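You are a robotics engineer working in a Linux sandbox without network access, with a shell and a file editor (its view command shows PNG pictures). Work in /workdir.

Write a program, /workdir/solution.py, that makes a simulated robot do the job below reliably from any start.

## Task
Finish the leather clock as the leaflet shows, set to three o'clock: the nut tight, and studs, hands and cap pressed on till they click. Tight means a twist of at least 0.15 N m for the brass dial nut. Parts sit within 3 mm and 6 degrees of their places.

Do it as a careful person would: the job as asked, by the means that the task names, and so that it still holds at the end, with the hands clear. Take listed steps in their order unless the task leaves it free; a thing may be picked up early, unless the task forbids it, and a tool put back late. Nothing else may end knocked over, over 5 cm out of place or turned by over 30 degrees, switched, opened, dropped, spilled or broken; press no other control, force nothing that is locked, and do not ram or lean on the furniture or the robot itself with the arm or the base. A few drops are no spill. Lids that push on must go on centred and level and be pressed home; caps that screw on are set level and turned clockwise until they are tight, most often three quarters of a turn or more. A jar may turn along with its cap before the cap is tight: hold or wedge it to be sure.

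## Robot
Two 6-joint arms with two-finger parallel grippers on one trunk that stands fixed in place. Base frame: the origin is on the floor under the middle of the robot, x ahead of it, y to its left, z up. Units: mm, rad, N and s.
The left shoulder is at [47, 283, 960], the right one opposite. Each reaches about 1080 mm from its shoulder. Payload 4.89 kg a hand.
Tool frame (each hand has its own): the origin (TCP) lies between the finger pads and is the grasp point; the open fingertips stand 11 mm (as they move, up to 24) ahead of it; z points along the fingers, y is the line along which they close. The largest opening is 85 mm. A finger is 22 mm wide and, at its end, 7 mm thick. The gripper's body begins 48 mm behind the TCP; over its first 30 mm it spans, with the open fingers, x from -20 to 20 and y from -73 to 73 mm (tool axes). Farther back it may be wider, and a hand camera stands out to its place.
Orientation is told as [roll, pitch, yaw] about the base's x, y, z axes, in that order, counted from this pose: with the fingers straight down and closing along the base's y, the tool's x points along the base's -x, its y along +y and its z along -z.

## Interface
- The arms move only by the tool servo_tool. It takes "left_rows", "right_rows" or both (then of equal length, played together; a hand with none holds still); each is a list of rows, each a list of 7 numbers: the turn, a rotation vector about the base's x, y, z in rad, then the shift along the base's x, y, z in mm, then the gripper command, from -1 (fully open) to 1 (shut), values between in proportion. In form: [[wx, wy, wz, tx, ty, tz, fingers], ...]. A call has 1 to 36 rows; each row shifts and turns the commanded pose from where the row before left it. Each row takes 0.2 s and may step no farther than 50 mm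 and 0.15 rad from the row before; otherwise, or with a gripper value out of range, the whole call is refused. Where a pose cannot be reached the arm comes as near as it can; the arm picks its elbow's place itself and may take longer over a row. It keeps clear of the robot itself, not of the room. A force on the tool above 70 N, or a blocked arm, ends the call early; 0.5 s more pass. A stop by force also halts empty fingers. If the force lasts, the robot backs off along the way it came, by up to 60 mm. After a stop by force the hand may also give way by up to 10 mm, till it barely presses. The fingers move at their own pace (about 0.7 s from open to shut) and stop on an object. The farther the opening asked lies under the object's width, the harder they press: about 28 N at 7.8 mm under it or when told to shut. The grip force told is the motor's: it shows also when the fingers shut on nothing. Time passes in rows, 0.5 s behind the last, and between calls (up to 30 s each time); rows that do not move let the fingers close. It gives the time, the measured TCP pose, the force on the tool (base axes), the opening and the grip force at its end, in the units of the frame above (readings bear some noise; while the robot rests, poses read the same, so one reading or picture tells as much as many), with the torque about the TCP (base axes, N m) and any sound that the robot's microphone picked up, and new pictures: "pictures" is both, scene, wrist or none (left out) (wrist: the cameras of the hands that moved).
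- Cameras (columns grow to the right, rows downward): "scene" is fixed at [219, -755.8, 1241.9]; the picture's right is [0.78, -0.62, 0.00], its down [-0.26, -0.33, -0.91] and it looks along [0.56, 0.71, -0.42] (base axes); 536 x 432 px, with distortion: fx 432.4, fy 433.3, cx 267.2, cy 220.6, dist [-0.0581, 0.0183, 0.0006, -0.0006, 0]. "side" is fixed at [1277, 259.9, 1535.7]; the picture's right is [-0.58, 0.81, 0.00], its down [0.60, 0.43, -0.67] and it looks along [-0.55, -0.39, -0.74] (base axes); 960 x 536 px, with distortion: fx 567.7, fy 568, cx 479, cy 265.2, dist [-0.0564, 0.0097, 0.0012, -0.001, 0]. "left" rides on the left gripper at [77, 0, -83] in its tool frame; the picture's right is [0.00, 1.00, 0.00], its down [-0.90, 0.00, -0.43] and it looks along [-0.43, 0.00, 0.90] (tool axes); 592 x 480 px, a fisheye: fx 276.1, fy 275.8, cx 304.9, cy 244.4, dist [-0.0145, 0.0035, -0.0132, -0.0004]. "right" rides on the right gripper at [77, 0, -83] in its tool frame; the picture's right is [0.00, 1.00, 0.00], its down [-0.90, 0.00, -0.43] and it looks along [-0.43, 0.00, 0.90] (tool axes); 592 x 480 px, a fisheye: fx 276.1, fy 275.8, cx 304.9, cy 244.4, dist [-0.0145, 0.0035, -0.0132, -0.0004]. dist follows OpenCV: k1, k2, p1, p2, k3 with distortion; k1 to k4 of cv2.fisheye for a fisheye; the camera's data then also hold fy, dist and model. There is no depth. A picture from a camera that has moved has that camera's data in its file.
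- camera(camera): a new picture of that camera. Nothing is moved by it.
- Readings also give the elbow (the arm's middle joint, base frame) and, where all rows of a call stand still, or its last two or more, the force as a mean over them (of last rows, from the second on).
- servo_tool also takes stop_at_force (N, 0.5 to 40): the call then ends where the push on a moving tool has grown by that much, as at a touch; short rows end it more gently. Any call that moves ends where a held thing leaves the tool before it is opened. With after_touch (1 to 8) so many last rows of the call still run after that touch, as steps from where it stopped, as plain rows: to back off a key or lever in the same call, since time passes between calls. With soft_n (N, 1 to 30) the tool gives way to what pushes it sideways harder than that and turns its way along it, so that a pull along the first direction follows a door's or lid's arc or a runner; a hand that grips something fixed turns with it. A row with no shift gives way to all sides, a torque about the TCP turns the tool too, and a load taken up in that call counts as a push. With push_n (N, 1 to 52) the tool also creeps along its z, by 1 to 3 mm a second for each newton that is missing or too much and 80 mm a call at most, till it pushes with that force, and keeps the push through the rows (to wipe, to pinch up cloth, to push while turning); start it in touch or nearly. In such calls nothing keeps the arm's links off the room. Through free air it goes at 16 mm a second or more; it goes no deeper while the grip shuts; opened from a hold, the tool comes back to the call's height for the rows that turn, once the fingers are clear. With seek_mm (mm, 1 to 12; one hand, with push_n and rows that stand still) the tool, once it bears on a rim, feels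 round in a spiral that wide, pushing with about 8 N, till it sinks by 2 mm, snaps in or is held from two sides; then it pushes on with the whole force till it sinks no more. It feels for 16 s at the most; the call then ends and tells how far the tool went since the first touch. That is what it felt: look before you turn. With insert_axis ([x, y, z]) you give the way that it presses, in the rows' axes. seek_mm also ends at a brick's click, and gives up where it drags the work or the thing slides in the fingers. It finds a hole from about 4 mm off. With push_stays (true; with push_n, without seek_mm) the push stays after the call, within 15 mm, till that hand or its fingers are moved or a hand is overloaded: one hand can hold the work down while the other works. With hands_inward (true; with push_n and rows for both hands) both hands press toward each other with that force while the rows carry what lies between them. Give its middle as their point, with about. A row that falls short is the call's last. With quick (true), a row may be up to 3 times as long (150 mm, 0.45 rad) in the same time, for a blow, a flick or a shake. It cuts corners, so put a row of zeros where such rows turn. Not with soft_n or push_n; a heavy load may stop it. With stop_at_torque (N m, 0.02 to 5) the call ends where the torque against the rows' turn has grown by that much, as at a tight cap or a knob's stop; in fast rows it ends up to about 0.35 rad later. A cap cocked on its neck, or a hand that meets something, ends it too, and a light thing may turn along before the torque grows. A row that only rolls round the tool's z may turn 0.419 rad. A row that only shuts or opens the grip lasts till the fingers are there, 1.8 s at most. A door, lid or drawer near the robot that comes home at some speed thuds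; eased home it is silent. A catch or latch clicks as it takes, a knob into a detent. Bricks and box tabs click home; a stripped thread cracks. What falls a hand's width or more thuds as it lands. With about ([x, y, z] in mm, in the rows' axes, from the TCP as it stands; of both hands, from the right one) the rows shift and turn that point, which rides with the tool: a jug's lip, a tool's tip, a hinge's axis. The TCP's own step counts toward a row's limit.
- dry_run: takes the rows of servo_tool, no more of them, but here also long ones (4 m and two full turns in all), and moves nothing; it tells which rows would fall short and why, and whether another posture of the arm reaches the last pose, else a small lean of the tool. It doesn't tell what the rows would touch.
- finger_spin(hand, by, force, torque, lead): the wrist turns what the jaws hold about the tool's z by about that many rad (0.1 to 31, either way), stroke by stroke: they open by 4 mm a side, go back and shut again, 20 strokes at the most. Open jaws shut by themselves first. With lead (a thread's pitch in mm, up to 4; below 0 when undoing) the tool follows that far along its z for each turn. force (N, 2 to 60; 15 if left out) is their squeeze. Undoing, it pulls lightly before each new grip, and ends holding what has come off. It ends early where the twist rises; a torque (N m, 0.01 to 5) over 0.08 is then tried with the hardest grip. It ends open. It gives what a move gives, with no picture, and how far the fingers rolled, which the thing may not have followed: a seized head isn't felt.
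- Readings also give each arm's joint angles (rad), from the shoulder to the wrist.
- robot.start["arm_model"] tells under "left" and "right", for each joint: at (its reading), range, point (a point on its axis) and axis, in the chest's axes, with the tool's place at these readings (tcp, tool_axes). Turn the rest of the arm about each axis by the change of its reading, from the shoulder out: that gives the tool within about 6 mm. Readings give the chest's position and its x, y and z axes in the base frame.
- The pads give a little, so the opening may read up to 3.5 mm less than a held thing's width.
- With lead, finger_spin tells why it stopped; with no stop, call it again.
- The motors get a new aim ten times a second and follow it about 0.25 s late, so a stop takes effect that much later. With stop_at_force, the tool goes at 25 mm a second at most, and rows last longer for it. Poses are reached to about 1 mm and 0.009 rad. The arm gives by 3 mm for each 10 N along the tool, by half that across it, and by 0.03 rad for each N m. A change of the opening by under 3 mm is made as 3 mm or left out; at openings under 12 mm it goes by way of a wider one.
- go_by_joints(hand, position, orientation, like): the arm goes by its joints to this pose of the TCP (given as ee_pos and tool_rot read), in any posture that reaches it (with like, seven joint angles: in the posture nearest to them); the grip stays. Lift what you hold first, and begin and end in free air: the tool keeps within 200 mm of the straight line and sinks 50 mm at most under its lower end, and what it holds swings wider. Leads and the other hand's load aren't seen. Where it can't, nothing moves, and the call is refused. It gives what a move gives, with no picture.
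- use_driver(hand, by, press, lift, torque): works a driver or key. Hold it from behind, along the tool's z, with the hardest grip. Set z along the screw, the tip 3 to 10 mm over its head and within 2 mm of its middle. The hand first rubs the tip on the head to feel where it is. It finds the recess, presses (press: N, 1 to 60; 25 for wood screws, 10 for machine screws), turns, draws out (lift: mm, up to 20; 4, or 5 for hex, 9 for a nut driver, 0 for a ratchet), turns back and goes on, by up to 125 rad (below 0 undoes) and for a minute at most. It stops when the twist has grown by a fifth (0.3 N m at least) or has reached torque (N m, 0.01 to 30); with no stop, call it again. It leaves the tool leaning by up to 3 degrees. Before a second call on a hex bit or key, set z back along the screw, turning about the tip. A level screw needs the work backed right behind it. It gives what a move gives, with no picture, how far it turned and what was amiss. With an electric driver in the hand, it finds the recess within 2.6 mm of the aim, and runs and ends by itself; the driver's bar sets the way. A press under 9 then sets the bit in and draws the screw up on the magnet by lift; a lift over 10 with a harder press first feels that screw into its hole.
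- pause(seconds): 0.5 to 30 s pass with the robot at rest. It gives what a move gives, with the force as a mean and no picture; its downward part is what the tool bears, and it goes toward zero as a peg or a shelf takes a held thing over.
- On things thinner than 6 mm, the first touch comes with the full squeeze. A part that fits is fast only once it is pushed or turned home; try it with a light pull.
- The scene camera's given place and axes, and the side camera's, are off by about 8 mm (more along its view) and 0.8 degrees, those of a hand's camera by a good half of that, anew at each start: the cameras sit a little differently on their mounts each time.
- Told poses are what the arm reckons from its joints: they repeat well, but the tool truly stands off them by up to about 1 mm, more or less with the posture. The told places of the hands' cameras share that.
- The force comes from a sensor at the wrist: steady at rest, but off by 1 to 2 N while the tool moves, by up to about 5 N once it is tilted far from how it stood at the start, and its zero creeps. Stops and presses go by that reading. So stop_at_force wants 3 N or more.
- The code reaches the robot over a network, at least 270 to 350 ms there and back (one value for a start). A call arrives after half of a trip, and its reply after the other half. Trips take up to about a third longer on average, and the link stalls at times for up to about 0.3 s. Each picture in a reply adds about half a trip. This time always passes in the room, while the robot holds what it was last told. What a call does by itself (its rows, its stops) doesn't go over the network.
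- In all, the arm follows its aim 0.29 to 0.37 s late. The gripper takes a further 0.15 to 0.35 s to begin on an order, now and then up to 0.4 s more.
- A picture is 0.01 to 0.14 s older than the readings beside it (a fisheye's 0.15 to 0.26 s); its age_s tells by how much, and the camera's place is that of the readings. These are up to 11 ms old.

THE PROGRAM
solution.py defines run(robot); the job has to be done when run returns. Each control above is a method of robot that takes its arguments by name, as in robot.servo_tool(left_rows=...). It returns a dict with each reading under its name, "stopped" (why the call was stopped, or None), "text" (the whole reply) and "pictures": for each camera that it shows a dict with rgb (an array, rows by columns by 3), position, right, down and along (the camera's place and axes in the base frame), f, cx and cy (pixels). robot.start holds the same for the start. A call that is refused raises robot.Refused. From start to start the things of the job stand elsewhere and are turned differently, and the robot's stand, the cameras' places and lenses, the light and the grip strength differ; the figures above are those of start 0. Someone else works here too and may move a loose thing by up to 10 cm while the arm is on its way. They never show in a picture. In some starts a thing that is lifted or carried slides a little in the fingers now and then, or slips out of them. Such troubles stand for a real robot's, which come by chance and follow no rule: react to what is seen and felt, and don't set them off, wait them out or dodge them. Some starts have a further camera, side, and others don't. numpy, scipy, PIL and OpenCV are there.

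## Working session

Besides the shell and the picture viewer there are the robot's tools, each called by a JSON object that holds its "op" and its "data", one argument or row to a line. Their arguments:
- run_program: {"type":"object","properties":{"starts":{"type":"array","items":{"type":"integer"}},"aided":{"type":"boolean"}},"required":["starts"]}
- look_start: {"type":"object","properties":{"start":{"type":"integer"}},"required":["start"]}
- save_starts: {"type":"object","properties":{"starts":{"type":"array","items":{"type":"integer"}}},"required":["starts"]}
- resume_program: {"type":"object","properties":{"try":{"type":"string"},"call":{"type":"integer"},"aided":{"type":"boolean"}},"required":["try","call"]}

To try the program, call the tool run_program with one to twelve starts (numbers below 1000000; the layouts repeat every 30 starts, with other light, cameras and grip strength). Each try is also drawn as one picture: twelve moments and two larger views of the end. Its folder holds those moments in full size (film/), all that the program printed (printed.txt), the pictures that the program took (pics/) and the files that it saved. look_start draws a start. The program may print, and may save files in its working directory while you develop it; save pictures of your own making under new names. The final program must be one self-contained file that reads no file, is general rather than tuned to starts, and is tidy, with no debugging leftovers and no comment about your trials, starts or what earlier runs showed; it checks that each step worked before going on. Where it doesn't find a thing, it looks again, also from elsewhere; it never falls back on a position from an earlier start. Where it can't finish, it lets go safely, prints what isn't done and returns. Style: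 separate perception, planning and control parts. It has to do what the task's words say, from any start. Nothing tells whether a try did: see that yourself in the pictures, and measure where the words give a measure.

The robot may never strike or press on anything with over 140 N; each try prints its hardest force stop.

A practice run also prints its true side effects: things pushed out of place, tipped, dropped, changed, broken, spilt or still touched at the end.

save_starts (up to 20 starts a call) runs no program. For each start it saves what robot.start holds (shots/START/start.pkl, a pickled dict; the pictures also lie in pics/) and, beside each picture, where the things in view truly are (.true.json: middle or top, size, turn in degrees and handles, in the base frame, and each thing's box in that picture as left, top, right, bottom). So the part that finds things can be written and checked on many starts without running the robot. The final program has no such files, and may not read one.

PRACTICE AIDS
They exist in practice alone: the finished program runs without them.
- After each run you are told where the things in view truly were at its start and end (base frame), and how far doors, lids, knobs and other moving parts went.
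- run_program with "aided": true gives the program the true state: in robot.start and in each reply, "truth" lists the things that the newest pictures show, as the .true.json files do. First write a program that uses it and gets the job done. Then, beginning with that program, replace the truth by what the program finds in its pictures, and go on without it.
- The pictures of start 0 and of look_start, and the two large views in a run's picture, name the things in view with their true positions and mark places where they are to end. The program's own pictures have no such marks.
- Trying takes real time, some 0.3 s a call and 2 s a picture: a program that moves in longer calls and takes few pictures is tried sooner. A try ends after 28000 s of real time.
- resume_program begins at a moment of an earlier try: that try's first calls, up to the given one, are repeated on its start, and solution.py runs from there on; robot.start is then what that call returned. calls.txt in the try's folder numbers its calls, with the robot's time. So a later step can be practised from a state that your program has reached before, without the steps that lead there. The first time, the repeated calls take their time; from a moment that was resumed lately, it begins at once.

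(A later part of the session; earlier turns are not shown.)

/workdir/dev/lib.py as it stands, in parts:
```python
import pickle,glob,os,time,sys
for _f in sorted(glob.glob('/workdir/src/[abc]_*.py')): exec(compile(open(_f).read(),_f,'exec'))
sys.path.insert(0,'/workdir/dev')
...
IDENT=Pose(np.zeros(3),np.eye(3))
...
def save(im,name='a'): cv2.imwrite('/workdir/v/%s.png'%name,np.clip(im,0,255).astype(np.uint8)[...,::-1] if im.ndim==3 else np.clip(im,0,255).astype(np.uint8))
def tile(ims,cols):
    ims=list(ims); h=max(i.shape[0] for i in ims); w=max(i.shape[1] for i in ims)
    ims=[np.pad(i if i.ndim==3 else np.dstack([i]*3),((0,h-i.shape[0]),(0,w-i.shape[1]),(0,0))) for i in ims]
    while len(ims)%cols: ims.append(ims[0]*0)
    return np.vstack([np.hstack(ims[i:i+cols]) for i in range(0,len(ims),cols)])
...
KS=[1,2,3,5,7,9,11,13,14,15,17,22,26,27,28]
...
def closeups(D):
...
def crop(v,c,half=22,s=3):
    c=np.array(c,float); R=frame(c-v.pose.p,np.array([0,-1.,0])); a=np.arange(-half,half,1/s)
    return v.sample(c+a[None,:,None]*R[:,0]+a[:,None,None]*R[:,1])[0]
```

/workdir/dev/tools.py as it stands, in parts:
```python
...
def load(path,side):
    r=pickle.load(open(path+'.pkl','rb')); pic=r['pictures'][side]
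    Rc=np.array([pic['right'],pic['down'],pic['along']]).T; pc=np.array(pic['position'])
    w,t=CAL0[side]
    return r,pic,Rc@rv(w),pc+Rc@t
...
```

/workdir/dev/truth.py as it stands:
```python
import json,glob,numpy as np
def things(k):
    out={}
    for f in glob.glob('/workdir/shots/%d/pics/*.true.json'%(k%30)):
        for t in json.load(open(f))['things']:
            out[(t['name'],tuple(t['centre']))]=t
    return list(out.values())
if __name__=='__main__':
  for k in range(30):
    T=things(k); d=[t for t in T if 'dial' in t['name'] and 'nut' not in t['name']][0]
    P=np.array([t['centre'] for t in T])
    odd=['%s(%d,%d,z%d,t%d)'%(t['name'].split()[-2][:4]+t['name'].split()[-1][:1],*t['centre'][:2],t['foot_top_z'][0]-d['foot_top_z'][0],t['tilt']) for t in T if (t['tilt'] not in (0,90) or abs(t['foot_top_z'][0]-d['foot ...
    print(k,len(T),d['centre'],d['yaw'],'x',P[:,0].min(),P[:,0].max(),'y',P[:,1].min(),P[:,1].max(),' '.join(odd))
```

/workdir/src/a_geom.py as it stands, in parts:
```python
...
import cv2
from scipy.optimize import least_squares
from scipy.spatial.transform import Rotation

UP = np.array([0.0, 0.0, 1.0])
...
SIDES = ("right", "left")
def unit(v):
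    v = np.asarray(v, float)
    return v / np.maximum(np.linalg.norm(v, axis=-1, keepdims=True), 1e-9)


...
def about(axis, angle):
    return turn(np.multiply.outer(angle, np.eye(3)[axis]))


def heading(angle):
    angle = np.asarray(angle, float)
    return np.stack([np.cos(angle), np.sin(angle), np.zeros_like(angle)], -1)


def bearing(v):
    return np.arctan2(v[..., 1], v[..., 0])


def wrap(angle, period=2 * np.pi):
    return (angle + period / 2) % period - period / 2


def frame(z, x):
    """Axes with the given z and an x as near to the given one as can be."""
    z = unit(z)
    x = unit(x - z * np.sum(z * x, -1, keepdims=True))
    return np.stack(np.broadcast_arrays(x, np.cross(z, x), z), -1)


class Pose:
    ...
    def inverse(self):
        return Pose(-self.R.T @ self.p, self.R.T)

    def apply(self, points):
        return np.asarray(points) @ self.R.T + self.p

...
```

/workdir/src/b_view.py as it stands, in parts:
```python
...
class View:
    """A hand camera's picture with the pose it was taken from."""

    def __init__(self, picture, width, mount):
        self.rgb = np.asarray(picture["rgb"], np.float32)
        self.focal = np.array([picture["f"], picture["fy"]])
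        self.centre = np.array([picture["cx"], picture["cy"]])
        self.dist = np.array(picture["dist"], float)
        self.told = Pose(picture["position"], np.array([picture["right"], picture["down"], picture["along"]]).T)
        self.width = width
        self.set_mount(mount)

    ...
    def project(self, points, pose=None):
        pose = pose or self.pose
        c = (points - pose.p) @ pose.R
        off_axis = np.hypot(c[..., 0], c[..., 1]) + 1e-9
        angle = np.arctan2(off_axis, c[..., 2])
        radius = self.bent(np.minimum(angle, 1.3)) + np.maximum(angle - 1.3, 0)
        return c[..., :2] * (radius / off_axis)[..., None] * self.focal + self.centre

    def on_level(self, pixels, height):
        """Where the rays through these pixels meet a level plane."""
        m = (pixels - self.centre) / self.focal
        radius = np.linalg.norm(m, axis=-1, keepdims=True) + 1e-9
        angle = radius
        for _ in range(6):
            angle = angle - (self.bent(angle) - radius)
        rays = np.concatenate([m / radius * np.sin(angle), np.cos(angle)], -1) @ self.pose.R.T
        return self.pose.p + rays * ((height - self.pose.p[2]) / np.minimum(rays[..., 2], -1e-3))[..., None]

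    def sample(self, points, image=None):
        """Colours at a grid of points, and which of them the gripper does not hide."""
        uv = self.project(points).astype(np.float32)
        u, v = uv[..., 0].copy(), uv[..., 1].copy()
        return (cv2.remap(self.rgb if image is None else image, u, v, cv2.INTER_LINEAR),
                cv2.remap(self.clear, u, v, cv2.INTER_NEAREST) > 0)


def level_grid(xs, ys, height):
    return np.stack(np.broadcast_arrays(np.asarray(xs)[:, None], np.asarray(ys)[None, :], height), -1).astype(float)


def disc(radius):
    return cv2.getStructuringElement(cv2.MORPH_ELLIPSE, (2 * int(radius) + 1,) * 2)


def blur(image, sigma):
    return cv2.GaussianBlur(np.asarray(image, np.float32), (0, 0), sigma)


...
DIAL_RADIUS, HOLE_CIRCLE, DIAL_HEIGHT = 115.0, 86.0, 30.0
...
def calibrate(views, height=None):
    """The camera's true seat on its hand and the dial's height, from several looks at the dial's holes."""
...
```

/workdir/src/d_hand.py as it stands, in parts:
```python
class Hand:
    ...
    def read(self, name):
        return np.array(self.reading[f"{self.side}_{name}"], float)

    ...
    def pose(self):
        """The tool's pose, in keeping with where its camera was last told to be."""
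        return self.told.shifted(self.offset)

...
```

```bash
cd /workdir; cat > /tmp/mk.py <<'E'
exec(open('/workdir/dev/lib.py').read())
os.makedirs('/tmp/c',exist_ok=True)
for k in KS:
    f=sorted(glob.glob('/workdir/runs/*_start%d/data.pkl'%k))[-1]
    D=pickle.load(open(f,'rb')); V={s:[View(d['pic'],d['state'][s+'_width'],IDENT) for d in D if d['side']==s and d['tag'] in('cal','over')] for s in SIDES}
    z=np.mean([calibrate(V[s])[1][2] for s in SIDES]); cal={s:calibrate(V[s],z) for s in SIDES}
    out=[dict(tag=d['tag'],side=d['side'],pic=d['pic'],width=d['state'][d['side']+'_width'],thing=d.get('thing'),truth=d['truth']) for d in D]
    pickle.dump((out,{s:(cal[s][0].p,cal[s][0].R,cal[s][1]) for s in SIDES}),open('/workdir/dev/cache%d.pkl'%k,'wb'))
    print(k,z,cal['right'][1]-cal['left'][1],cal['right'][0].p,cal['left'][0].p)
E
python /tmp/mk.py
cat >> dev/lib.py <<'E'
def get(k):
    D,cal=pickle.load(open('/workdir/dev/cache%d.pkl'%k,'rb'))
    cal={s:(Pose(*cal[s][:2]),cal[s][2]) for s in SIDES}
    for d in D: d['view']=View(d['pic'],d['width'],cal[d['side']][0])
    return D,cal
E
cat > /tmp/y.py <<'E'
exec(open('/workdir/dev/lib.py').read())
M={k:Pose(*v) for k,v in pickle.load(open('/tmp/mats.pkl','rb')).items()}
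def chroma(rgb):
    l=np.log(rgb+8); return np.stack([l[...,0]-l[...,2],l[...,0]+l[...,2]-2*l[...,1]],-1)
S={}
for k in KS:
    D,cal=get(k); tint={}
    for s in SIDES:
        G=cal[s][1]-30*UP+np.arange(125,160,3)[:,None,None]*heading(np.arange(0,6.28,.05))
        c=np.concatenate([(lambda c,ok:c[ok&(c.max(-1)<245)])(*d['view'].sample(G)) for d in D if d['side']==s and d['tag']=='cal']); ch=chroma(c)
        tint[s]=np.median(ch[ch[:,0]<np.percentile(ch[:,0],20)+.15],0)
    for d in D:
        if d['tag'] not in('close','survey'): continue
        v=d['view']; rgb=blur(v.rgb,.7); ch=chroma(rgb)-tint[d['side']]; red=rgb[...,0]
        bg=cv2.medianBlur(red.astype(np.uint8),61); F=np.dstack([ch,(red+4)/(bg+4.)]).astype(np.float32)
        def add(n,P):
            P=np.array(P,float).reshape(1,-1,3); f,ok=v.sample(P,F); dd=v.pose.p-P; ok&=dd[...,2]>.8*np.linalg.norm(dd,axis=-1)
            S.setdefault(n,[]).append(f[ok])
        rng=np.random.default_rng(0); U=lambda a,b,c,d_,z:M[k].apply(np.c_[rng.uniform(a,b,40),rng.uniform(c,d_,40),np.full(40,z)])
        add('mat',U(10,160,170,360,0)); add('mat',U(10,160,-360,-170,0)); add('table',U(0,340,-440,-390,-8.5)); add('board',U(190,270,170,300,12.5)); add('label',U(12,32,35,70,0)); add('behind',U(355,375,-300,300,-8.5))
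        add('dial',cal[d['side']][1]+60*heading(np.arange(20)))
        if d['tag']=='close':
            t=d['thing']; c=np.array([*t['centre'][:2],t['foot_top_z'][1]]); n=t['name']; ring=heading(np.arange(12)*HOUR)
            if 'round' in n and t['tilt']==90: add(n,c-2*UP+unit((v.pose.p-c))*0+1.*ring)
            if 'pyr' in n and t['tilt']==0: add(n,c-4*UP+5*ring)
            if 'turq' in n and t['tilt']==0: add(n,c-2*UP+5*ring)
            if 'turq' in n and t['tilt']>140: add('turq under',c-9*UP+6*ring)
            if 'nut' in n: add(n,c+9*ring)
            if 'ros' in n: add(n,c+15*ring)
for n,f in S.items():
    f=np.concatenate(f); print('%-20s'%n,len(f),*[np.percentile(f[:,i],[2,15,50,85,98]) for i in range(3)])
E
python /tmp/y.py
```

```text
1 773.5783818867133 [-0.14  0.95  0.  ] [-3.21 -0.35 10.07] [2.05 0.14 1.23]
2 773.4877675787043 [ 2.29 -0.52  0.  ] [-3.42 -4.83  8.73] [-1.23 -2.53  5.36]
3 773.0973778300502 [-0.78 -1.92  0.  ] [ 1.71  7.76 -3.42] [ 1.19 -2.88 -1.45]
5 773.3368721193701 [-1.84  0.31  0.  ] [3.24 1.43 5.85] [5.03 4.74 2.53]
7 773.430308474428 [ 0.86 -1.03  0.  ] [5.15 2.38 0.1 ] [ 0.55 -0.42 -0.5 ]
9 773.4250852789519 [-0.93 -0.17  0.  ] [-2.81  0.17 -3.95] [ 2.27 -1.54  1.12]
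11 773.1926033273458 [0.88 0.35 0.  ] [ 3.31 -0.02  1.97] [-4.11  2.1   3.76]
13 773.3985641489139 [ 1.43 -0.14  0.  ] [ 2.07  3.83 -5.24] [ 1.16  0.49 -3.95]
14 773.1964747921754 [-0.1   0.81  0.  ] [0.43 3.27 8.18] [-1.73  2.34 -0.63]
15 773.4951907961859 [-1.32  0.94  0.  ] [-2.07 -1.06  6.99] [-0.7   4.21  3.77]
17 772.8337109633954 [ 1.65 -0.21  0.  ] [ 0.6   2.15 -3.79] [ 1.22  3.21 -5.84]
22 773.7753461915644 [-1.92 -0.27  0.  ] [ 2.06  3.62 -5.28] [ 0.98 -0.43 -0.35]
26 772.8588447115485 [-0.64  0.72  0.  ] [-0.07  4.98  5.56] [ 0.63  1.83 -4.09]
27 772.9658512115993 [ 1.41 -1.46  0.  ] [-2.81 -2.81 -3.84] [ 1.25  0.12 -1.41]
28 772.9171802725792 [ 1.04 -0.49  0.  ] [ 0.79 -0.78 -1.62] [-2.89  2.78 -2.9 ]
mat                  8916 [-0.04 -0.02 -0.01  0.01  0.55] [-0.03 -0.01 -0.    0.01  0.51] [0.58 0.97 1.   1.02 1.05]
table                2815 [0.48 0.53 0.58 0.62 0.66] [-0.03 -0.    0.02  0.05  0.07] [0.86 0.95 1.   1.06 1.1 ]
board                3336 [0.39 0.54 0.59 0.64 0.94] [-0.07  0.01  0.03  0.06  0.09] [0.28 0.96 1.03 1.08 1.12]
label                2986 [-0.16  0.1   0.12  0.17  0.7 ] [0.05 0.08 0.09 0.18 0.69] [0.65 1.   1.18 1.3  1.36]
behind               1915 [0.31 0.48 0.53 0.58 0.65] [-0.06  0.01  0.05  0.07  0.11] [0.68 0.92 0.99 1.09 1.34]
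dial                 709 [0.55 0.8  0.95 1.04 1.15] [-0.3  -0.22 -0.15 -0.08 -0.01] [0.9  0.96 1.   1.03 1.06]
round silver stud    3228 [-0.15 -0.08 -0.02  0.07  0.18] [0.04 0.09 0.13 0.15 0.17] [0.69 0.96 1.24 1.61 2.01]
black pyramid stud   1008 [-0.17 -0.07  0.02  0.14  0.27] [0.08 0.13 0.18 0.21 0.25] [0.21 0.26 0.34 0.46 0.65]
leather rosette      432 [0.41 0.51 0.62 0.72 0.8 ] [0.45 0.56 0.67 0.72 0.77] [0.92 0.96 1.   1.03 1.08]
brass dial nut       432 [-0.05  0.46  1.    1.09  1.16] [-0.47 -0.43 -0.4  -0.26  0.08] [0.74 1.   1.17 1.49 1.69]
turquoise stud       288 [-0.96 -0.9  -0.81 -0.61 -0.39] [-0.85 -0.79 -0.7  -0.47 -0.26] [0.37 0.41 0.49 0.69 0.97]
turq under           108 [-0.07 -0.04  0.01  0.18  0.27] [0.05 0.07 0.13 0.15 0.16] [0.84 0.92 1.04 1.31 1.69]
```

```bash
cd /workdir; cat > /tmp/y.py <<'E'
exec(open('/workdir/dev/lib.py').read())
for n in ('hour','nut','rosette'):
    print(n,[(t['tilt'],int(t['foot_top_z'][0]),int(t['foot_top_z'][1])) for k in range(30) for t in things(k) if n in t['name']])
print([t for t in things(1) if 'round' not in t['name']])
ims=[]
for k in (1,2,3,5,9,11,14,15,17,26,27,28):
    D,cal=get(k)
    for t,vs in closeups(D):
        if 'hour' in t['name']:
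            im=np.hstack([crop(v,t['centre'],38,3) for v in vs]).copy(); cv2.putText(im,'%d t%d'%(k,t['tilt']),(2,12),0,.45,(255,0,0),1); ims.append(im)
save(tile(ims[:10],2))
E
python /tmp/y.py
```

```text
hour [(0, 744, 752), (0, 744, 752), (0, 744, 752), (40, 733, 771), (0, 744, 752), (0, 744, 752), (22, 735, 766), (0, 735, 743), (0, 744, 752), (0, 744, 752), (0, 744, 752), (0, 744, 752), (0, 744, 752), (0, 744, 752), (10, 735, 754), (0, 744, 752), (0, 744, 752), (0, 744, 752), (0, 744, 752), (0, 744, 752), (0, 744, 752), (0, 744, 752), (0, 744, 752), (0, 744, 752), (0, 744, 752), (0, 744, 752), (0, 745, 753), (0, 744, 752), (0, 744, 752), (0, 744, 752)]
nut [(0, 744, 753), (0, 744, 753), (0, 744, 753), (0, 744, 753), (0, 744, 753), (0, 744, 753), (0, 744, 753), (0, 744, 753), (0, 744, 753), (0, 744, 753), (0, 744, 753), (0, 744, 753), (0, 744, 753), (0, 744, 753), (0, 744, 753), (0, 744, 753), (0, 744, 753), (0, 744, 753), (0, 744, 753), (0, 744, 753), (0, 744, 753), (0, 744, 753), (24, 734, 755), (0, 744, 753), (0, 744, 753), (0, 744, 753), (0, 744, 753), (35, 732, 761), (0, 744, 753), (0, 744, 753)]
rosette [(0, 744, 752), (0, 744, 752), (0, 744, 752), (0, 744, 752), (15, 733, 758), (20, 734, 762), (0, 744, 752), (0, 744, 752), (0, 744, 752), (0, 744, 752), (0, 744, 752), (0, 744, 752), (0, 744, 752), (0, 744, 752), (14, 733, 759), (0, 744, 752), (0, 744, 752), (0, 744, 752), (0, 744, 752), (13, 732, 758), (0, 744, 752), (0, 744, 752), (18, 732, 762), (0, 744, 752), (0, 744, 752), (0, 744, 752), (0, 744, 752), (0, 744, 752), (0, 744, 752), (0, 744, 752)]
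[{'name': 'leather clock dial', 'centre': [822.0, -131.0, 778.0], 'size': [230.0, 252.0, 69.0], 'yaw': -92.0, 'tilt': 0, 'foot_top_z': [744.0, 813.0], 'box': [101, 280, 223, 388]}, {'name': 'leather rosette', 'centre': [667.0, 78.0, 748.0], 'size': [54.0, 54.0, 8.0], 'yaw': 100.0, 'tilt': 0, 'foot_top_z': [744.0, 752.0], 'box': [246, 252, 285, 289]}, {'name': 'turquoise stud', 'centre': [859.0, 20.0, 753.0], 'size': [22.0, 22.0, 22.0], 'yaw': 106.0, 'tilt': 40, 'foot_top_z': [736.0, 770.0], 'box': [235, 355, 247, 368]}, {'name': 'black pyramid stud', 'centre': [943.0, -352.0, 754.0], 'size': [18.0, 18.0, 21.0], 'yaw': 92.0, 'tilt': 0, 'foot_top_z': [744.0, 765.0]}, {'name': 'black pyramid stud', 'centre': [938.0, 220.0, 754.0], 'size': [18.0, 18.0, 21.0], 'yaw': 129.0, 'tilt': 0, 'foot_top_z': [744.0, 765.0], 'box': [341, 383, 355, 394]}, {'name': 'black pyramid stud', 'centre': [680.0, -350.0, 754.0], 'size': [18.0, 18.0, 21.0], 'yaw': -24.0, 'tilt': 0, 'foot_top_z': [744.0, 765.0], 'box': [55, 265, 63, 277]}, {'name': 'brass dial nut', 'centre': [732.0, 62.0, 748.0], 'size': [27.0, 27.0, 9.0], 'yaw': 29.0, 'tilt': 0, 'foot_top_z': [744.0, 753.0], 'box': [248, 298, 267, 317]}, {'name': 'short hour hand', 'centre': [634.0, -131.0, 748.0], 'size': [63.0, 17.0, 8.0], 'yaw': -147.0, 'tilt': 0, 'foot_top_z': [744.0, 752.0], 'box': [121, 232, 147, 267]}]
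```

View /workdir/v/a.png

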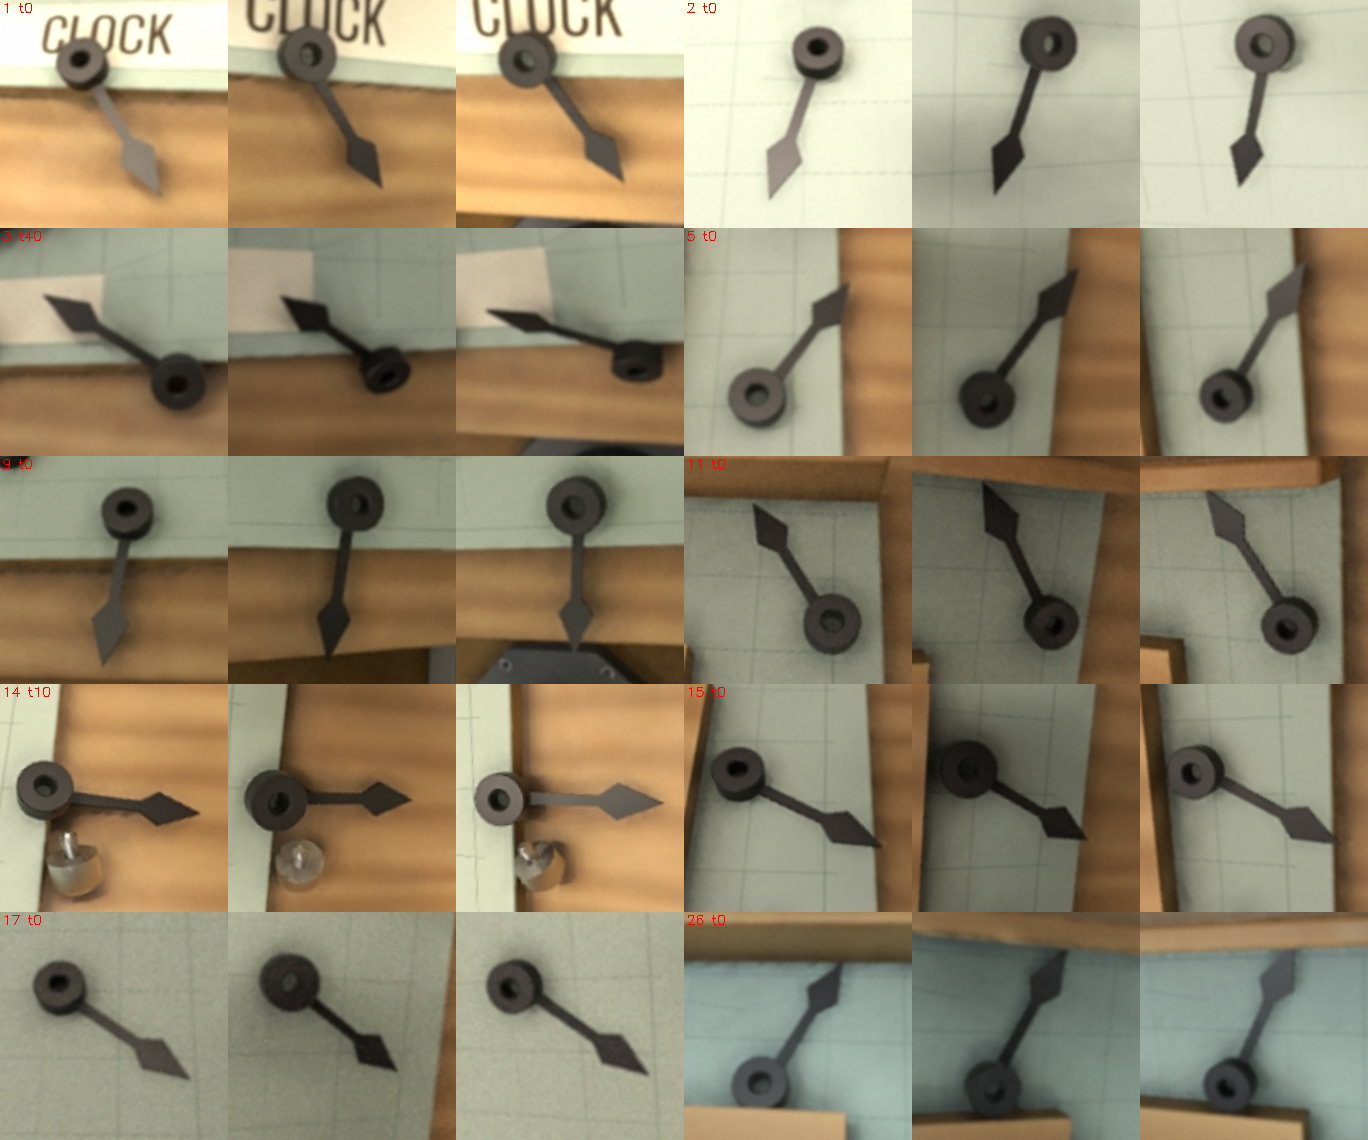

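```bash
cd /workdir; cat > /tmp/y.py <<'E'
exec(open('/workdir/dev/lib.py').read())
M={k:Pose(*v) for k,v in pickle.load(open('/tmp/mats.pkl','rb')).items()}
ims=[]
for k in (5,22):
    D,cal=get(k)
    for d in [d for d in D if d['tag']=='over']+[d for d in D if d['tag']=='survey' and d['side']=='right'][2:3]:
        v=d['view']; im=v.rgb.copy()
        for u,z,col in ((410,0,(255,0,0)),(410,20,(0,255,0)),(500,200,(0,0,255))):
            for p in v.project(M[k].apply(np.array([[u,y,z] for y in range(-300,301,50)]))): cv2.circle(im,tuple(int(x) for x in p),2,col,-1)
        ims.append(im[:420,40:560])
save(tile(ims,3))
E
python /tmp/y.py
```

```text
(no output)
```

View /workdir/v/a.png

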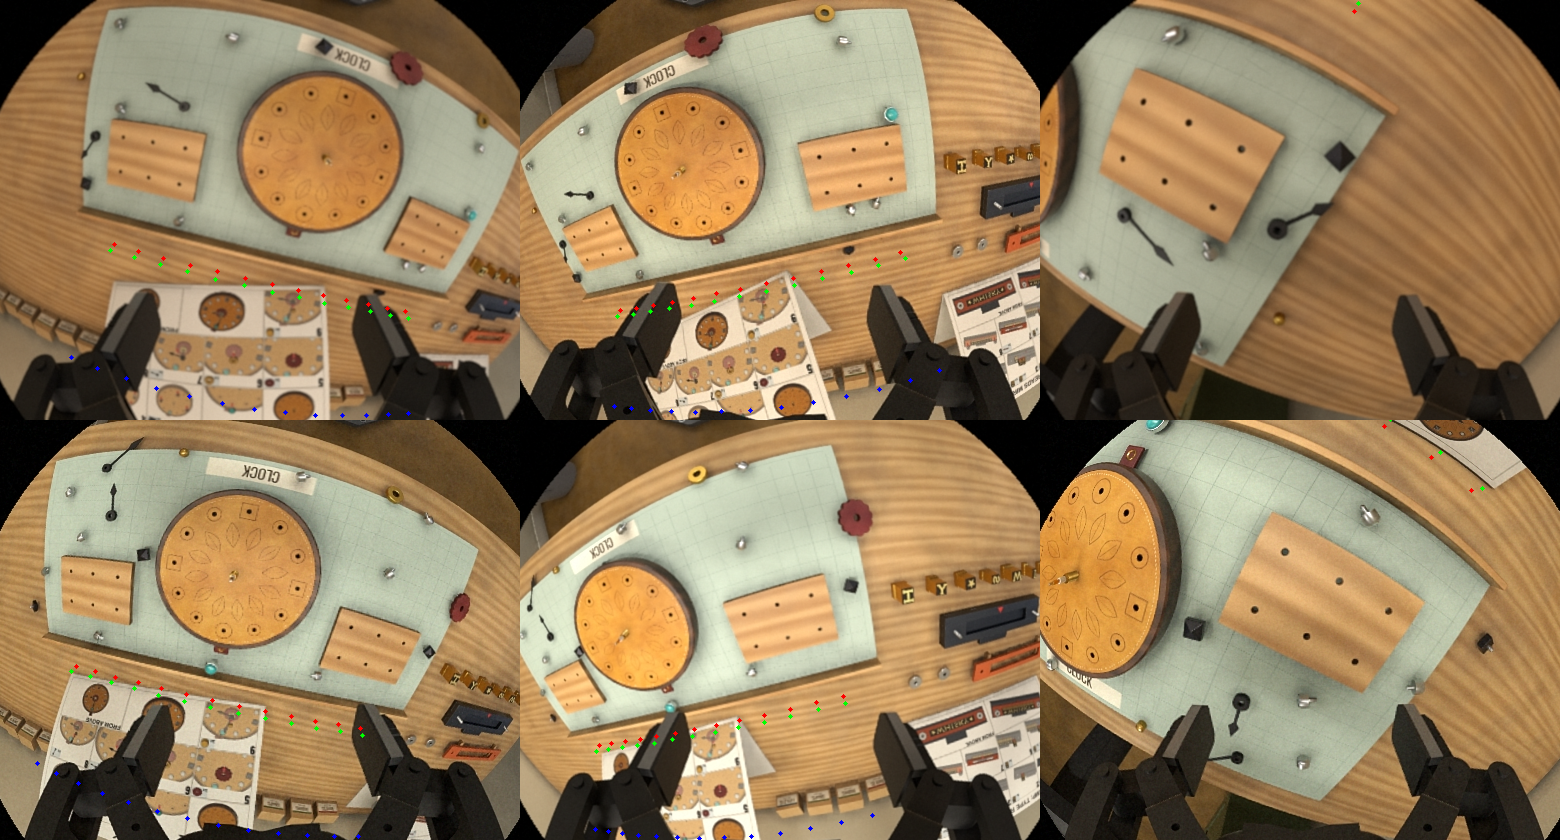

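```bash
cd /workdir; cat > /tmp/y.py <<'E'
exec(open('/workdir/dev/lib.py').read())
M={k:Pose(*v) for k,v in pickle.load(open('/tmp/mats.pkl','rb')).items()}
sift=cv2.SIFT_create(contrastThreshold=.02)
for k in (5,22,26,3,14,1):
    D,cal=get(k); V=[d['view'] for d in D if d['tag'] in('over','cal','survey')]
    F=[sift.detectAndCompute(cv2.resize(v.rgb.mean(-1).astype(np.uint8),None,fx=2,fy=2),cv2.resize(v.clear,None,fx=2,fy=2)) for v in V]
    P=[]
    for i in range(len(V)):
        for j in range(i):
            if np.linalg.norm(V[i].pose.p-V[j].pose.p)<80: continue
            if len(V)>0 and not(abs(i-j)<4 or j in(0,14) or i==14): continue
            m=[a for a,b in cv2.BFMatcher().knnMatch(F[i][1],F[j][1],k=2) if a.distance<.7*b.distance]
            if not m: continue
            a=np.array([F[i][0][x.queryIdx].pt for x in m])/2-.25; b=np.array([F[j][0][x.trainIdx].pt for x in m])/2-.25
            ra=unit(V[i].on_level(a,0)-V[i].pose.p); rb=unit(V[j].on_level(b,0)-V[j].pose.p); d=V[j].pose.p-V[i].pose.p
            n=np.cross(ra,rb); t=(np.cross(d,rb)*n).sum(1)/(n*n).sum(1); gap=abs(unit(n)@d)
            P+=list((V[i].pose.p+ra*t[:,None])[(gap<1)&(t>50)&(t<700)])
    P=M[k].inverse().apply(np.array(P)); Q=P[(P[:,0]>380)&(P[:,0]<700)&(abs(P[:,1])<260)&(P[:,2]>3)]
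    r=least_squares(lambda x:x[0]+x[1]*(Q[:,0]-420)+x[2]*Q[:,1]-Q[:,2],[20,1,0],loss='cauchy',f_scale=3); Q=Q[abs(r.fun)<5]
    print(k,len(Q),r.x,Q.min(0),Q.max(0))
    S=P[(P[:,1]>385)&(P[:,0]>150)&(P[:,0]<400)&(P[:,2]>0)]; print(np.unique((S/[20,20,2]).round()*[20,20,2],axis=0)[:14].astype(int).tolist())
E
python /tmp/y.py
```

```text
5 623 [5.2  1.66 0.47] [ 395.33 -243.71    4.06] [563.34 119.26 222.85]
[[200, 460, 2], [220, 440, 10], [240, 460, 26], [240, 460, 30], [240, 580, 28], [260, 400, 28], [260, 400, 30], [260, 400, 32], [260, 420, 28], [260, 420, 30], [260, 460, 26], [260, 460, 28], [260, 460, 30], [260, 520, 26]]
22 748 [19.39  1.68  0.16] [ 403.35 -259.9     3.18] [557.37  97.93 224.32]
[[220, 420, 30], [220, 420, 32], [220, 440, 30], [220, 480, 30], [220, 480, 32], [220, 500, 32], [220, 540, 28], [220, 540, 30], [240, 420, 26], [240, 420, 30], [240, 420, 50], [240, 440, 30], [240, 480, 30], [240, 540, 30]]
26 1058 [-2.27  1.7  -0.05] [ 420.28 -246.5     3.08] [529.77 158.17 188.7 ]
[[220, 400, 32], [220, 420, 28], [220, 460, 30], [220, 560, 2], [220, 580, 30], [220, 760, 32], [240, 400, 6], [240, 400, 28], [240, 400, 30], [240, 420, 30], [240, 460, 30], [240, 480, 32], [240, 520, 8], [240, 520, 28]]
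3 740 [-36.73   1.71   0.08] [ 435.05 -248.3     3.04] [566.3  144.85 222.47]
[[240, 420, 30], [240, 420, 34], [240, 440, 30], [240, 480, 6], [260, 400, 0], [260, 420, 28], [260, 420, 30], [260, 440, 30], [260, 440, 32], [260, 500, 28], [260, 500, 30], [260, 500, 32], [260, 540, 28], [260, 560, 18]]
14 1202 [16.37  1.72 -0.02] [ 409.9  -257.28    3.49] [525.04 147.83 202.04]
[[200, 480, 30], [200, 600, 30], [200, 600, 32], [200, 640, 28], [200, 640, 30], [200, 660, 28], [200, 820, 30], [220, 400, 30], [220, 400, 32], [220, 420, 6], [220, 420, 18], [220, 420, 30], [220, 420, 32], [220, 460, 28]]
1 1202 [27.    1.7   0.18] [ 388.29 -240.64    3.32] [538.91 186.76 224.93]
[[180, 820, 30], [200, 400, 32], [200, 460, 28], [200, 460, 30], [200, 460, 32], [200, 480, 30], [200, 480, 32], [200, 520, 30], [200, 520, 32], [200, 540, 28], [200, 580, 32], [200, 600, 30], [200, 640, 28], [200, 640, 30]]
```

```bash
cd /workdir; python - <<'E'
s=open('src/b_view.py').read()
s=s.replace('''    def __init__(self, picture, width, mount):
        self.rgb''','''    def __init__(self, picture, width, mount, tint=(0, 0)):
        self.tint, self.materials = tint, None
        self.rgb''')
s=s.replace('''    def on_level(self''','''    def covered_by(self, corners):
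        """The pixels inside a flat outline."""
        steps = np.linspace(0, 1, 40, endpoint=False)[:, None]
        outline = np.vstack([a + steps * (b - a) for a, b in zip(corners, np.roll(corners, -1, 0))])
        return cv2.fillPoly(np.zeros(self.clear.shape, np.uint8), [np.round(self.project(outline)).astype(np.int32)], 1)

    def on_level(self''')
open('src/b_view.py','w').write(s)
s=open('src/a_geom.py').read()
s=s.replace('''from scipy.optimize import least_squares
''','''from numpy.lib.stride_tricks import sliding_window_view
from scipy.ndimage import map_coordinates
from scipy.optimize import least_squares, minimize
''')
s=s.replace('''def frame(z, x):''','''def ramp(value, zero, one):
    return np.clip((value - zero) / (one - zero), 0, 1)


def frame(z, x):''')
open('src/a_geom.py','w').write(s)
E
cat > src/c1_bench.py <<'E'


MAT_DEPTH, MAT_HALF, MAT_THICKNESS = 350.0, 370.0, 8.5
MAT = (0, 342.5, -MAT_HALF, MAT_HALF, 0)
RAIL = (342.5, MAT_DEPTH, -MAT_HALF, MAT_HALF, 26)
BOARDS = ((180, 285.5, 160, 310, 12.5), (180, 285.5, -310, -160, 12.5))
LABEL = (8, 35.5, -75, 75, 0)
TAB = (105, 137, -12, 12, 10 - DIAL_HEIGHT)
SHAFT_HEIGHT = 40.0
WOOD_WARMTH, LABEL_WARMTH = 0.58, 0.12
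SILVER, BLACK, BRASS, RED, TEAL = range(5)


def corners_of(block):
    near, far, right, left, top = block
    return np.array([(near, right, top), (far, right, top), (far, left, top), (near, left, top)], float)


class Relief:
    """Heights over the work area, one cell a millimetre."""
    XS, YS = np.arange(300.0, 1250), np.arange(-800.0, 800)
    CORNER = np.array([XS[0], YS[0]])

    def __init__(self, heights):
        self.heights = np.array(heights, np.float32)

    def cells(self, points):
        return (np.clip(points[..., 0] - (self.XS[0] - 0.5), 0, len(self.XS) - 1).astype(np.int32),
                np.clip(points[..., 1] - (self.YS[0] - 0.5), 0, len(self.YS) - 1).astype(np.int32))

    def at(self, points):
        return self.heights[self.cells(points)]

    def add_flat(self, corners):
        inside = cv2.fillConvexPoly(np.zeros(self.heights.shape, np.uint8),
                                    np.round(8 * (corners[:, :2] - self.CORNER)[:, ::-1]).astype(np.int32), 1, shift=3)
        np.maximum(self.heights, inside * np.float32(corners[0, 2]), out=self.heights)

    def add_points(self, points):
        for offset in level_grid((-0.5, 0.5), (-0.5, 0.5), 0).reshape(-1, 3):
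            np.maximum.at(self.heights, self.cells(points + offset), points[:, 2].astype(np.float32))

    def grown(self, margin):
        return Relief((cv2.dilate if margin > 0 else cv2.erode)(self.heights, disc(abs(margin))))

    def hides(self, points, eye):
        """Which points of a level grid are hidden from the eye, or seen against the floor."""
        slant = ((eye - points) / (eye[2] - points[..., 2:])).astype(np.float32)
        hidden = self.at(points - 10 * slant) < points[..., 2] - 100
        for rise in (1, 5, 10, 15, 20, 26, 33):
            hidden |= self.at(points + rise * slant) > points[..., 2] + rise
        return hidden


def chroma(rgb):
    """How warm and how pink a colour is, whatever its brightness."""
    red, green, blue = np.moveaxis(np.log(rgb + 8), -1, 0)
    return np.stack([red - blue, red + blue - 2 * green], -1)


def mat_tint(views, dial_centre):
    """The chroma that one camera gives to the mat around the dial."""
    ring = dial_centre - DIAL_HEIGHT * UP + np.arange(125, 160, 3)[:, None, None] * heading(np.arange(0, 6.28, 0.05))
    colours = np.concatenate([rgb[seen] for rgb, seen in (view.sample(ring) for view in views)])
    tints = chroma(colours[colours.max(1) <= max(245, np.percentile(colours.max(1), 15))])
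    return np.median(tints[tints[:, 0] < np.percentile(tints[:, 0], 20) + 0.15], 0).astype(np.float32)


def mean_over(views, images, grid, steepest=0.6, relief=None):
    """What the views agree on over a level grid, and how much they saw of each cell."""
    total, weight = 0.0, 1e-3
    for view, image in zip(views, images):
        values, seen = view.sample(grid, image)
        share = seen * ramp(unit(view.pose.p - grid)[..., 2], steepest, 1)
        if relief:
            share *= ~relief.hides(grid, view.pose.p)
        total, weight = total + np.atleast_3d(values) * share[..., None], weight + share
    return (total / weight[..., None]).astype(np.float32), weight


def find_mat(views, level):
    """The pose of the middle of the mat's front edge, or None."""
    xs, ys = np.arange(450.0, 1150, 2), np.arange(-750.0, 750, 2)
    green = [ramp(chroma(view.rgb)[..., 0] - view.tint[0], WOOD_WARMTH, 0) for view in views]
    green = mean_over(views, green, level_grid(xs, ys, level))[0][..., 0]
    _, labels, stats, _ = cv2.connectedComponentsWithStats(cv2.morphologyEx((green > 0.6).astype(np.uint8), cv2.MORPH_OPEN, disc(2)))
    if len(stats) < 2:
        return None
    middle, _, angle = cv2.minAreaRect(np.argwhere(labels == 1 + stats[1:, 4].argmax()).astype(np.float32))
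    t = np.linspace(-1, 1, 100)
    rims = [np.c_[np.r_[0 * t - out, 170 + 160 * t, 170 + 160 * t],
                  np.r_[360 * t, 0 * t + MAT_HALF + out, 0 * t - MAT_HALF - out], np.zeros(300)] for out in (3, -3)]

    def contrast(x, image):
        cells = (Pose([x[0], x[1], 0], about(2, x[2] / 300)).apply(rims)[..., :2] - [xs[0], ys[0]]) / 2
        outside, inside = map_coordinates(image, np.moveaxis(cells, -1, 0), order=1).mean(1)
        return outside - inside

    angle = wrap(np.radians(angle), np.pi / 2)
    x = np.r_[[xs[0], ys[0]] + 2 * np.array(middle) - MAT[1] / 2 * heading(angle)[:2], 300 * angle]
    for sigma in (6, 2, 0.8):
        fit = minimize(contrast, x, (blur(green, sigma),), "Nelder-Mead",
                       options={"initial_simplex": x + 2 * sigma * np.eye(4, 3), "xatol": 0.05})
        x = fit.x
    return Pose([x[0], x[1], level], about(2, x[2] / 300)) if fit.fun < -0.45 else None


class Bench:
    """The table and the mat with its rail and boards: all that stays where it is."""

    def __init__(self, pose, views):
        self.pose, self.level, self.table = pose, pose.p[2], pose.p[2] - MAT_THICKNESS
        xs = pose.p[0] + np.arange(-160.0, -8)
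        grid = level_grid(xs, pose.p[1] + np.arange(-400.0, 400, 4), self.table)
        light = np.median(mean_over(views, [np.log(view.rgb[..., 0] + 8) for view in views], grid)[0][..., 0], 1)
        self.table_edge = xs[2 + np.argmax(light[4:] - light[:-4])]
        self.ground = Relief(np.repeat((self.table * (Relief.XS >= self.table_edge))[:, None], len(Relief.YS), 1))
        for block in (MAT, RAIL) + BOARDS:
            self.ground.add_flat(pose.apply(corners_of(block)))
        self.clutter = np.zeros_like(self.ground.heights)

    def beyond_mat(self, points):
        """How far points lie outside the mat."""
        local = self.pose.inverse().apply(points)
        return np.maximum(np.abs(local[..., 0] - MAT_DEPTH / 2) - MAT_DEPTH / 2, np.abs(local[..., 1]) - MAT_HALF)

    def materials(self, view):
        """For each pixel, how much it looks like each of the parts' materials and unlike the bench."""
        if view.materials is None:
            def covered(block, margin):
                inside = view.covered_by(self.pose.apply(corners_of(block)))
                return (cv2.dilate if margin > 0 else cv2.erode)(inside, disc(abs(margin))) > 0

            rgb = blur(view.rgb, 0.7)
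            warm, pink = np.moveaxis(chroma(rgb) - view.tint, -1, 0)
            glare = cv2.medianBlur((ramp(pink, 0, 0.1) * 255).astype(np.uint8), 61) / np.float32(2550)
            shade = (rgb[..., 0] + 4) / (cv2.medianBlur(rgb[..., 0].astype(np.uint8), 61) + np.float32(4))
            on_mat = covered(MAT, 4) & ~covered(BOARDS[0], -3) & ~covered(BOARDS[1], -3)
            grey = ramp(warm, WOOD_WARMTH - 0.08, 0.12)
            neutral = np.where(covered(LABEL, 2), np.minimum(ramp(pink, 0, 0.08), ramp(warm, LABEL_WARMTH, 0)),
                               np.where(on_mat, np.minimum(ramp(pink - glare, 0.005, 0.11), 1.5 * grey), grey))
            neutral *= ramp(pink, 0.4, 0.28) * ramp(pink, -0.2, -0.05)
            dark = ramp(shade, 0.8, 0.45) * ramp(warm, 0.55, 0.3) * ramp(pink, -0.2, 0.03)
            view.materials = np.dstack([
                neutral * ramp(shade, 0.4, 0.65), np.maximum(dark, 0.6 * neutral),
                ramp(pink, -0.04, -0.24) * ramp(warm, 0.1, 0.35), ramp(pink, 0.2, 0.5) * ramp(warm, 0.1, 0.3),
                ramp(warm, -0.1, -0.5) * ramp(pink, 0, -0.2)]).astype(np.float32)
        return view.materials
E
cat >> dev/lib.py <<'E'
def get(k):
    D,cal=pickle.load(open('/workdir/dev/cache%d.pkl'%k,'rb'))
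    cal={s:(Pose(*cal[s][:2]),cal[s][2]) for s in SIDES}
    for d in D: d['view']=View(d['pic'],d['width'],cal[d['side']][0])
    for s in SIDES:
        t=mat_tint([d['view'] for d in D if d['side']==s and d['tag']=='cal'],cal[s][1])
        for d in D:
            if d['side']==s: d['view'].tint=t
    return D,cal
E
sed -i "s#src/\[abc\]_\*.py#src/[abc]*_*.py#" dev/lib.py
cat > /tmp/y.py <<'E'
exec(open('/workdir/dev/lib.py').read())
M={k:Pose(*v) for k,v in pickle.load(open('/tmp/mats.pkl','rb')).items()}
ims=[]
COL=np.array([[255,255,255],[60,60,255],[255,220,0],[255,0,0],[0,255,200]])
for k in KS:
    D,cal=get(k); V=[d['view'] for d in D if d['tag']=='survey']; t0=time.time()
    P=find_mat(V,cal['left'][1][2]-30); B=Bench(P,V)
    print(k,P.p-M[k].p,np.degrees(bearing(P.R[:,0])-bearing(M[k].R[:,0])).round(2),B.table_edge,round(time.time()-t0,1))
    if k in (1,2,9,26):
        G=P.apply(level_grid(np.arange(450.,-60,-1.3),np.arange(480.,-480,-1.3),8))
        E,w=mean_over(V,[B.materials(v) for v in V],G,relief=B.ground.grown(1)); ims.append(E@COL)
save(tile(ims,2))
E
python /tmp/y.py
```

```text
1 [0.08 0.01 0.08] 0.02 585.4740373802315 0.8
2 [ 1.76  2.86 -0.01] 0.24 585.9186784761339 0.6
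3 [-0.11  0.03 -0.4 ] -0.03 584.9428408627281 0.7
5 [-0.46 -0.97 -0.16] 0.18 585.0072202829652 0.7
7 [-0.06 -0.08 -0.07] 0.05 585.64158694075 0.7
9 [-0.    0.   -0.07] -0.0 585.9976801090679 0.7
11 [ 0.05  0.08 -0.31] -0.04 584.6419339289414 0.6
13 [-0.26 -0.24 -0.1 ] -0.16 585.9984506646806 0.6
14 [-0.26 -0.02 -0.3 ] -0.02 585.5494842910643 0.6
15 [ 0.04 -0.01 -0.  ] -0.08 585.6300914310515 0.6
17 [-0.28  0.89 -0.67] -0.11 587.0001964536514 0.7
22 [0.19 0.16 0.28] 0.01 585.4900891752552 0.7
26 [-0.26  0.18 -0.64] 0.01 585.1496797736877 0.7
27 [ 0.98  1.46 -0.53] 0.18 586.9840310836506 0.7
28 [-0.21  0.16 -0.58] 0.0 586.1913326370606 0.7
```

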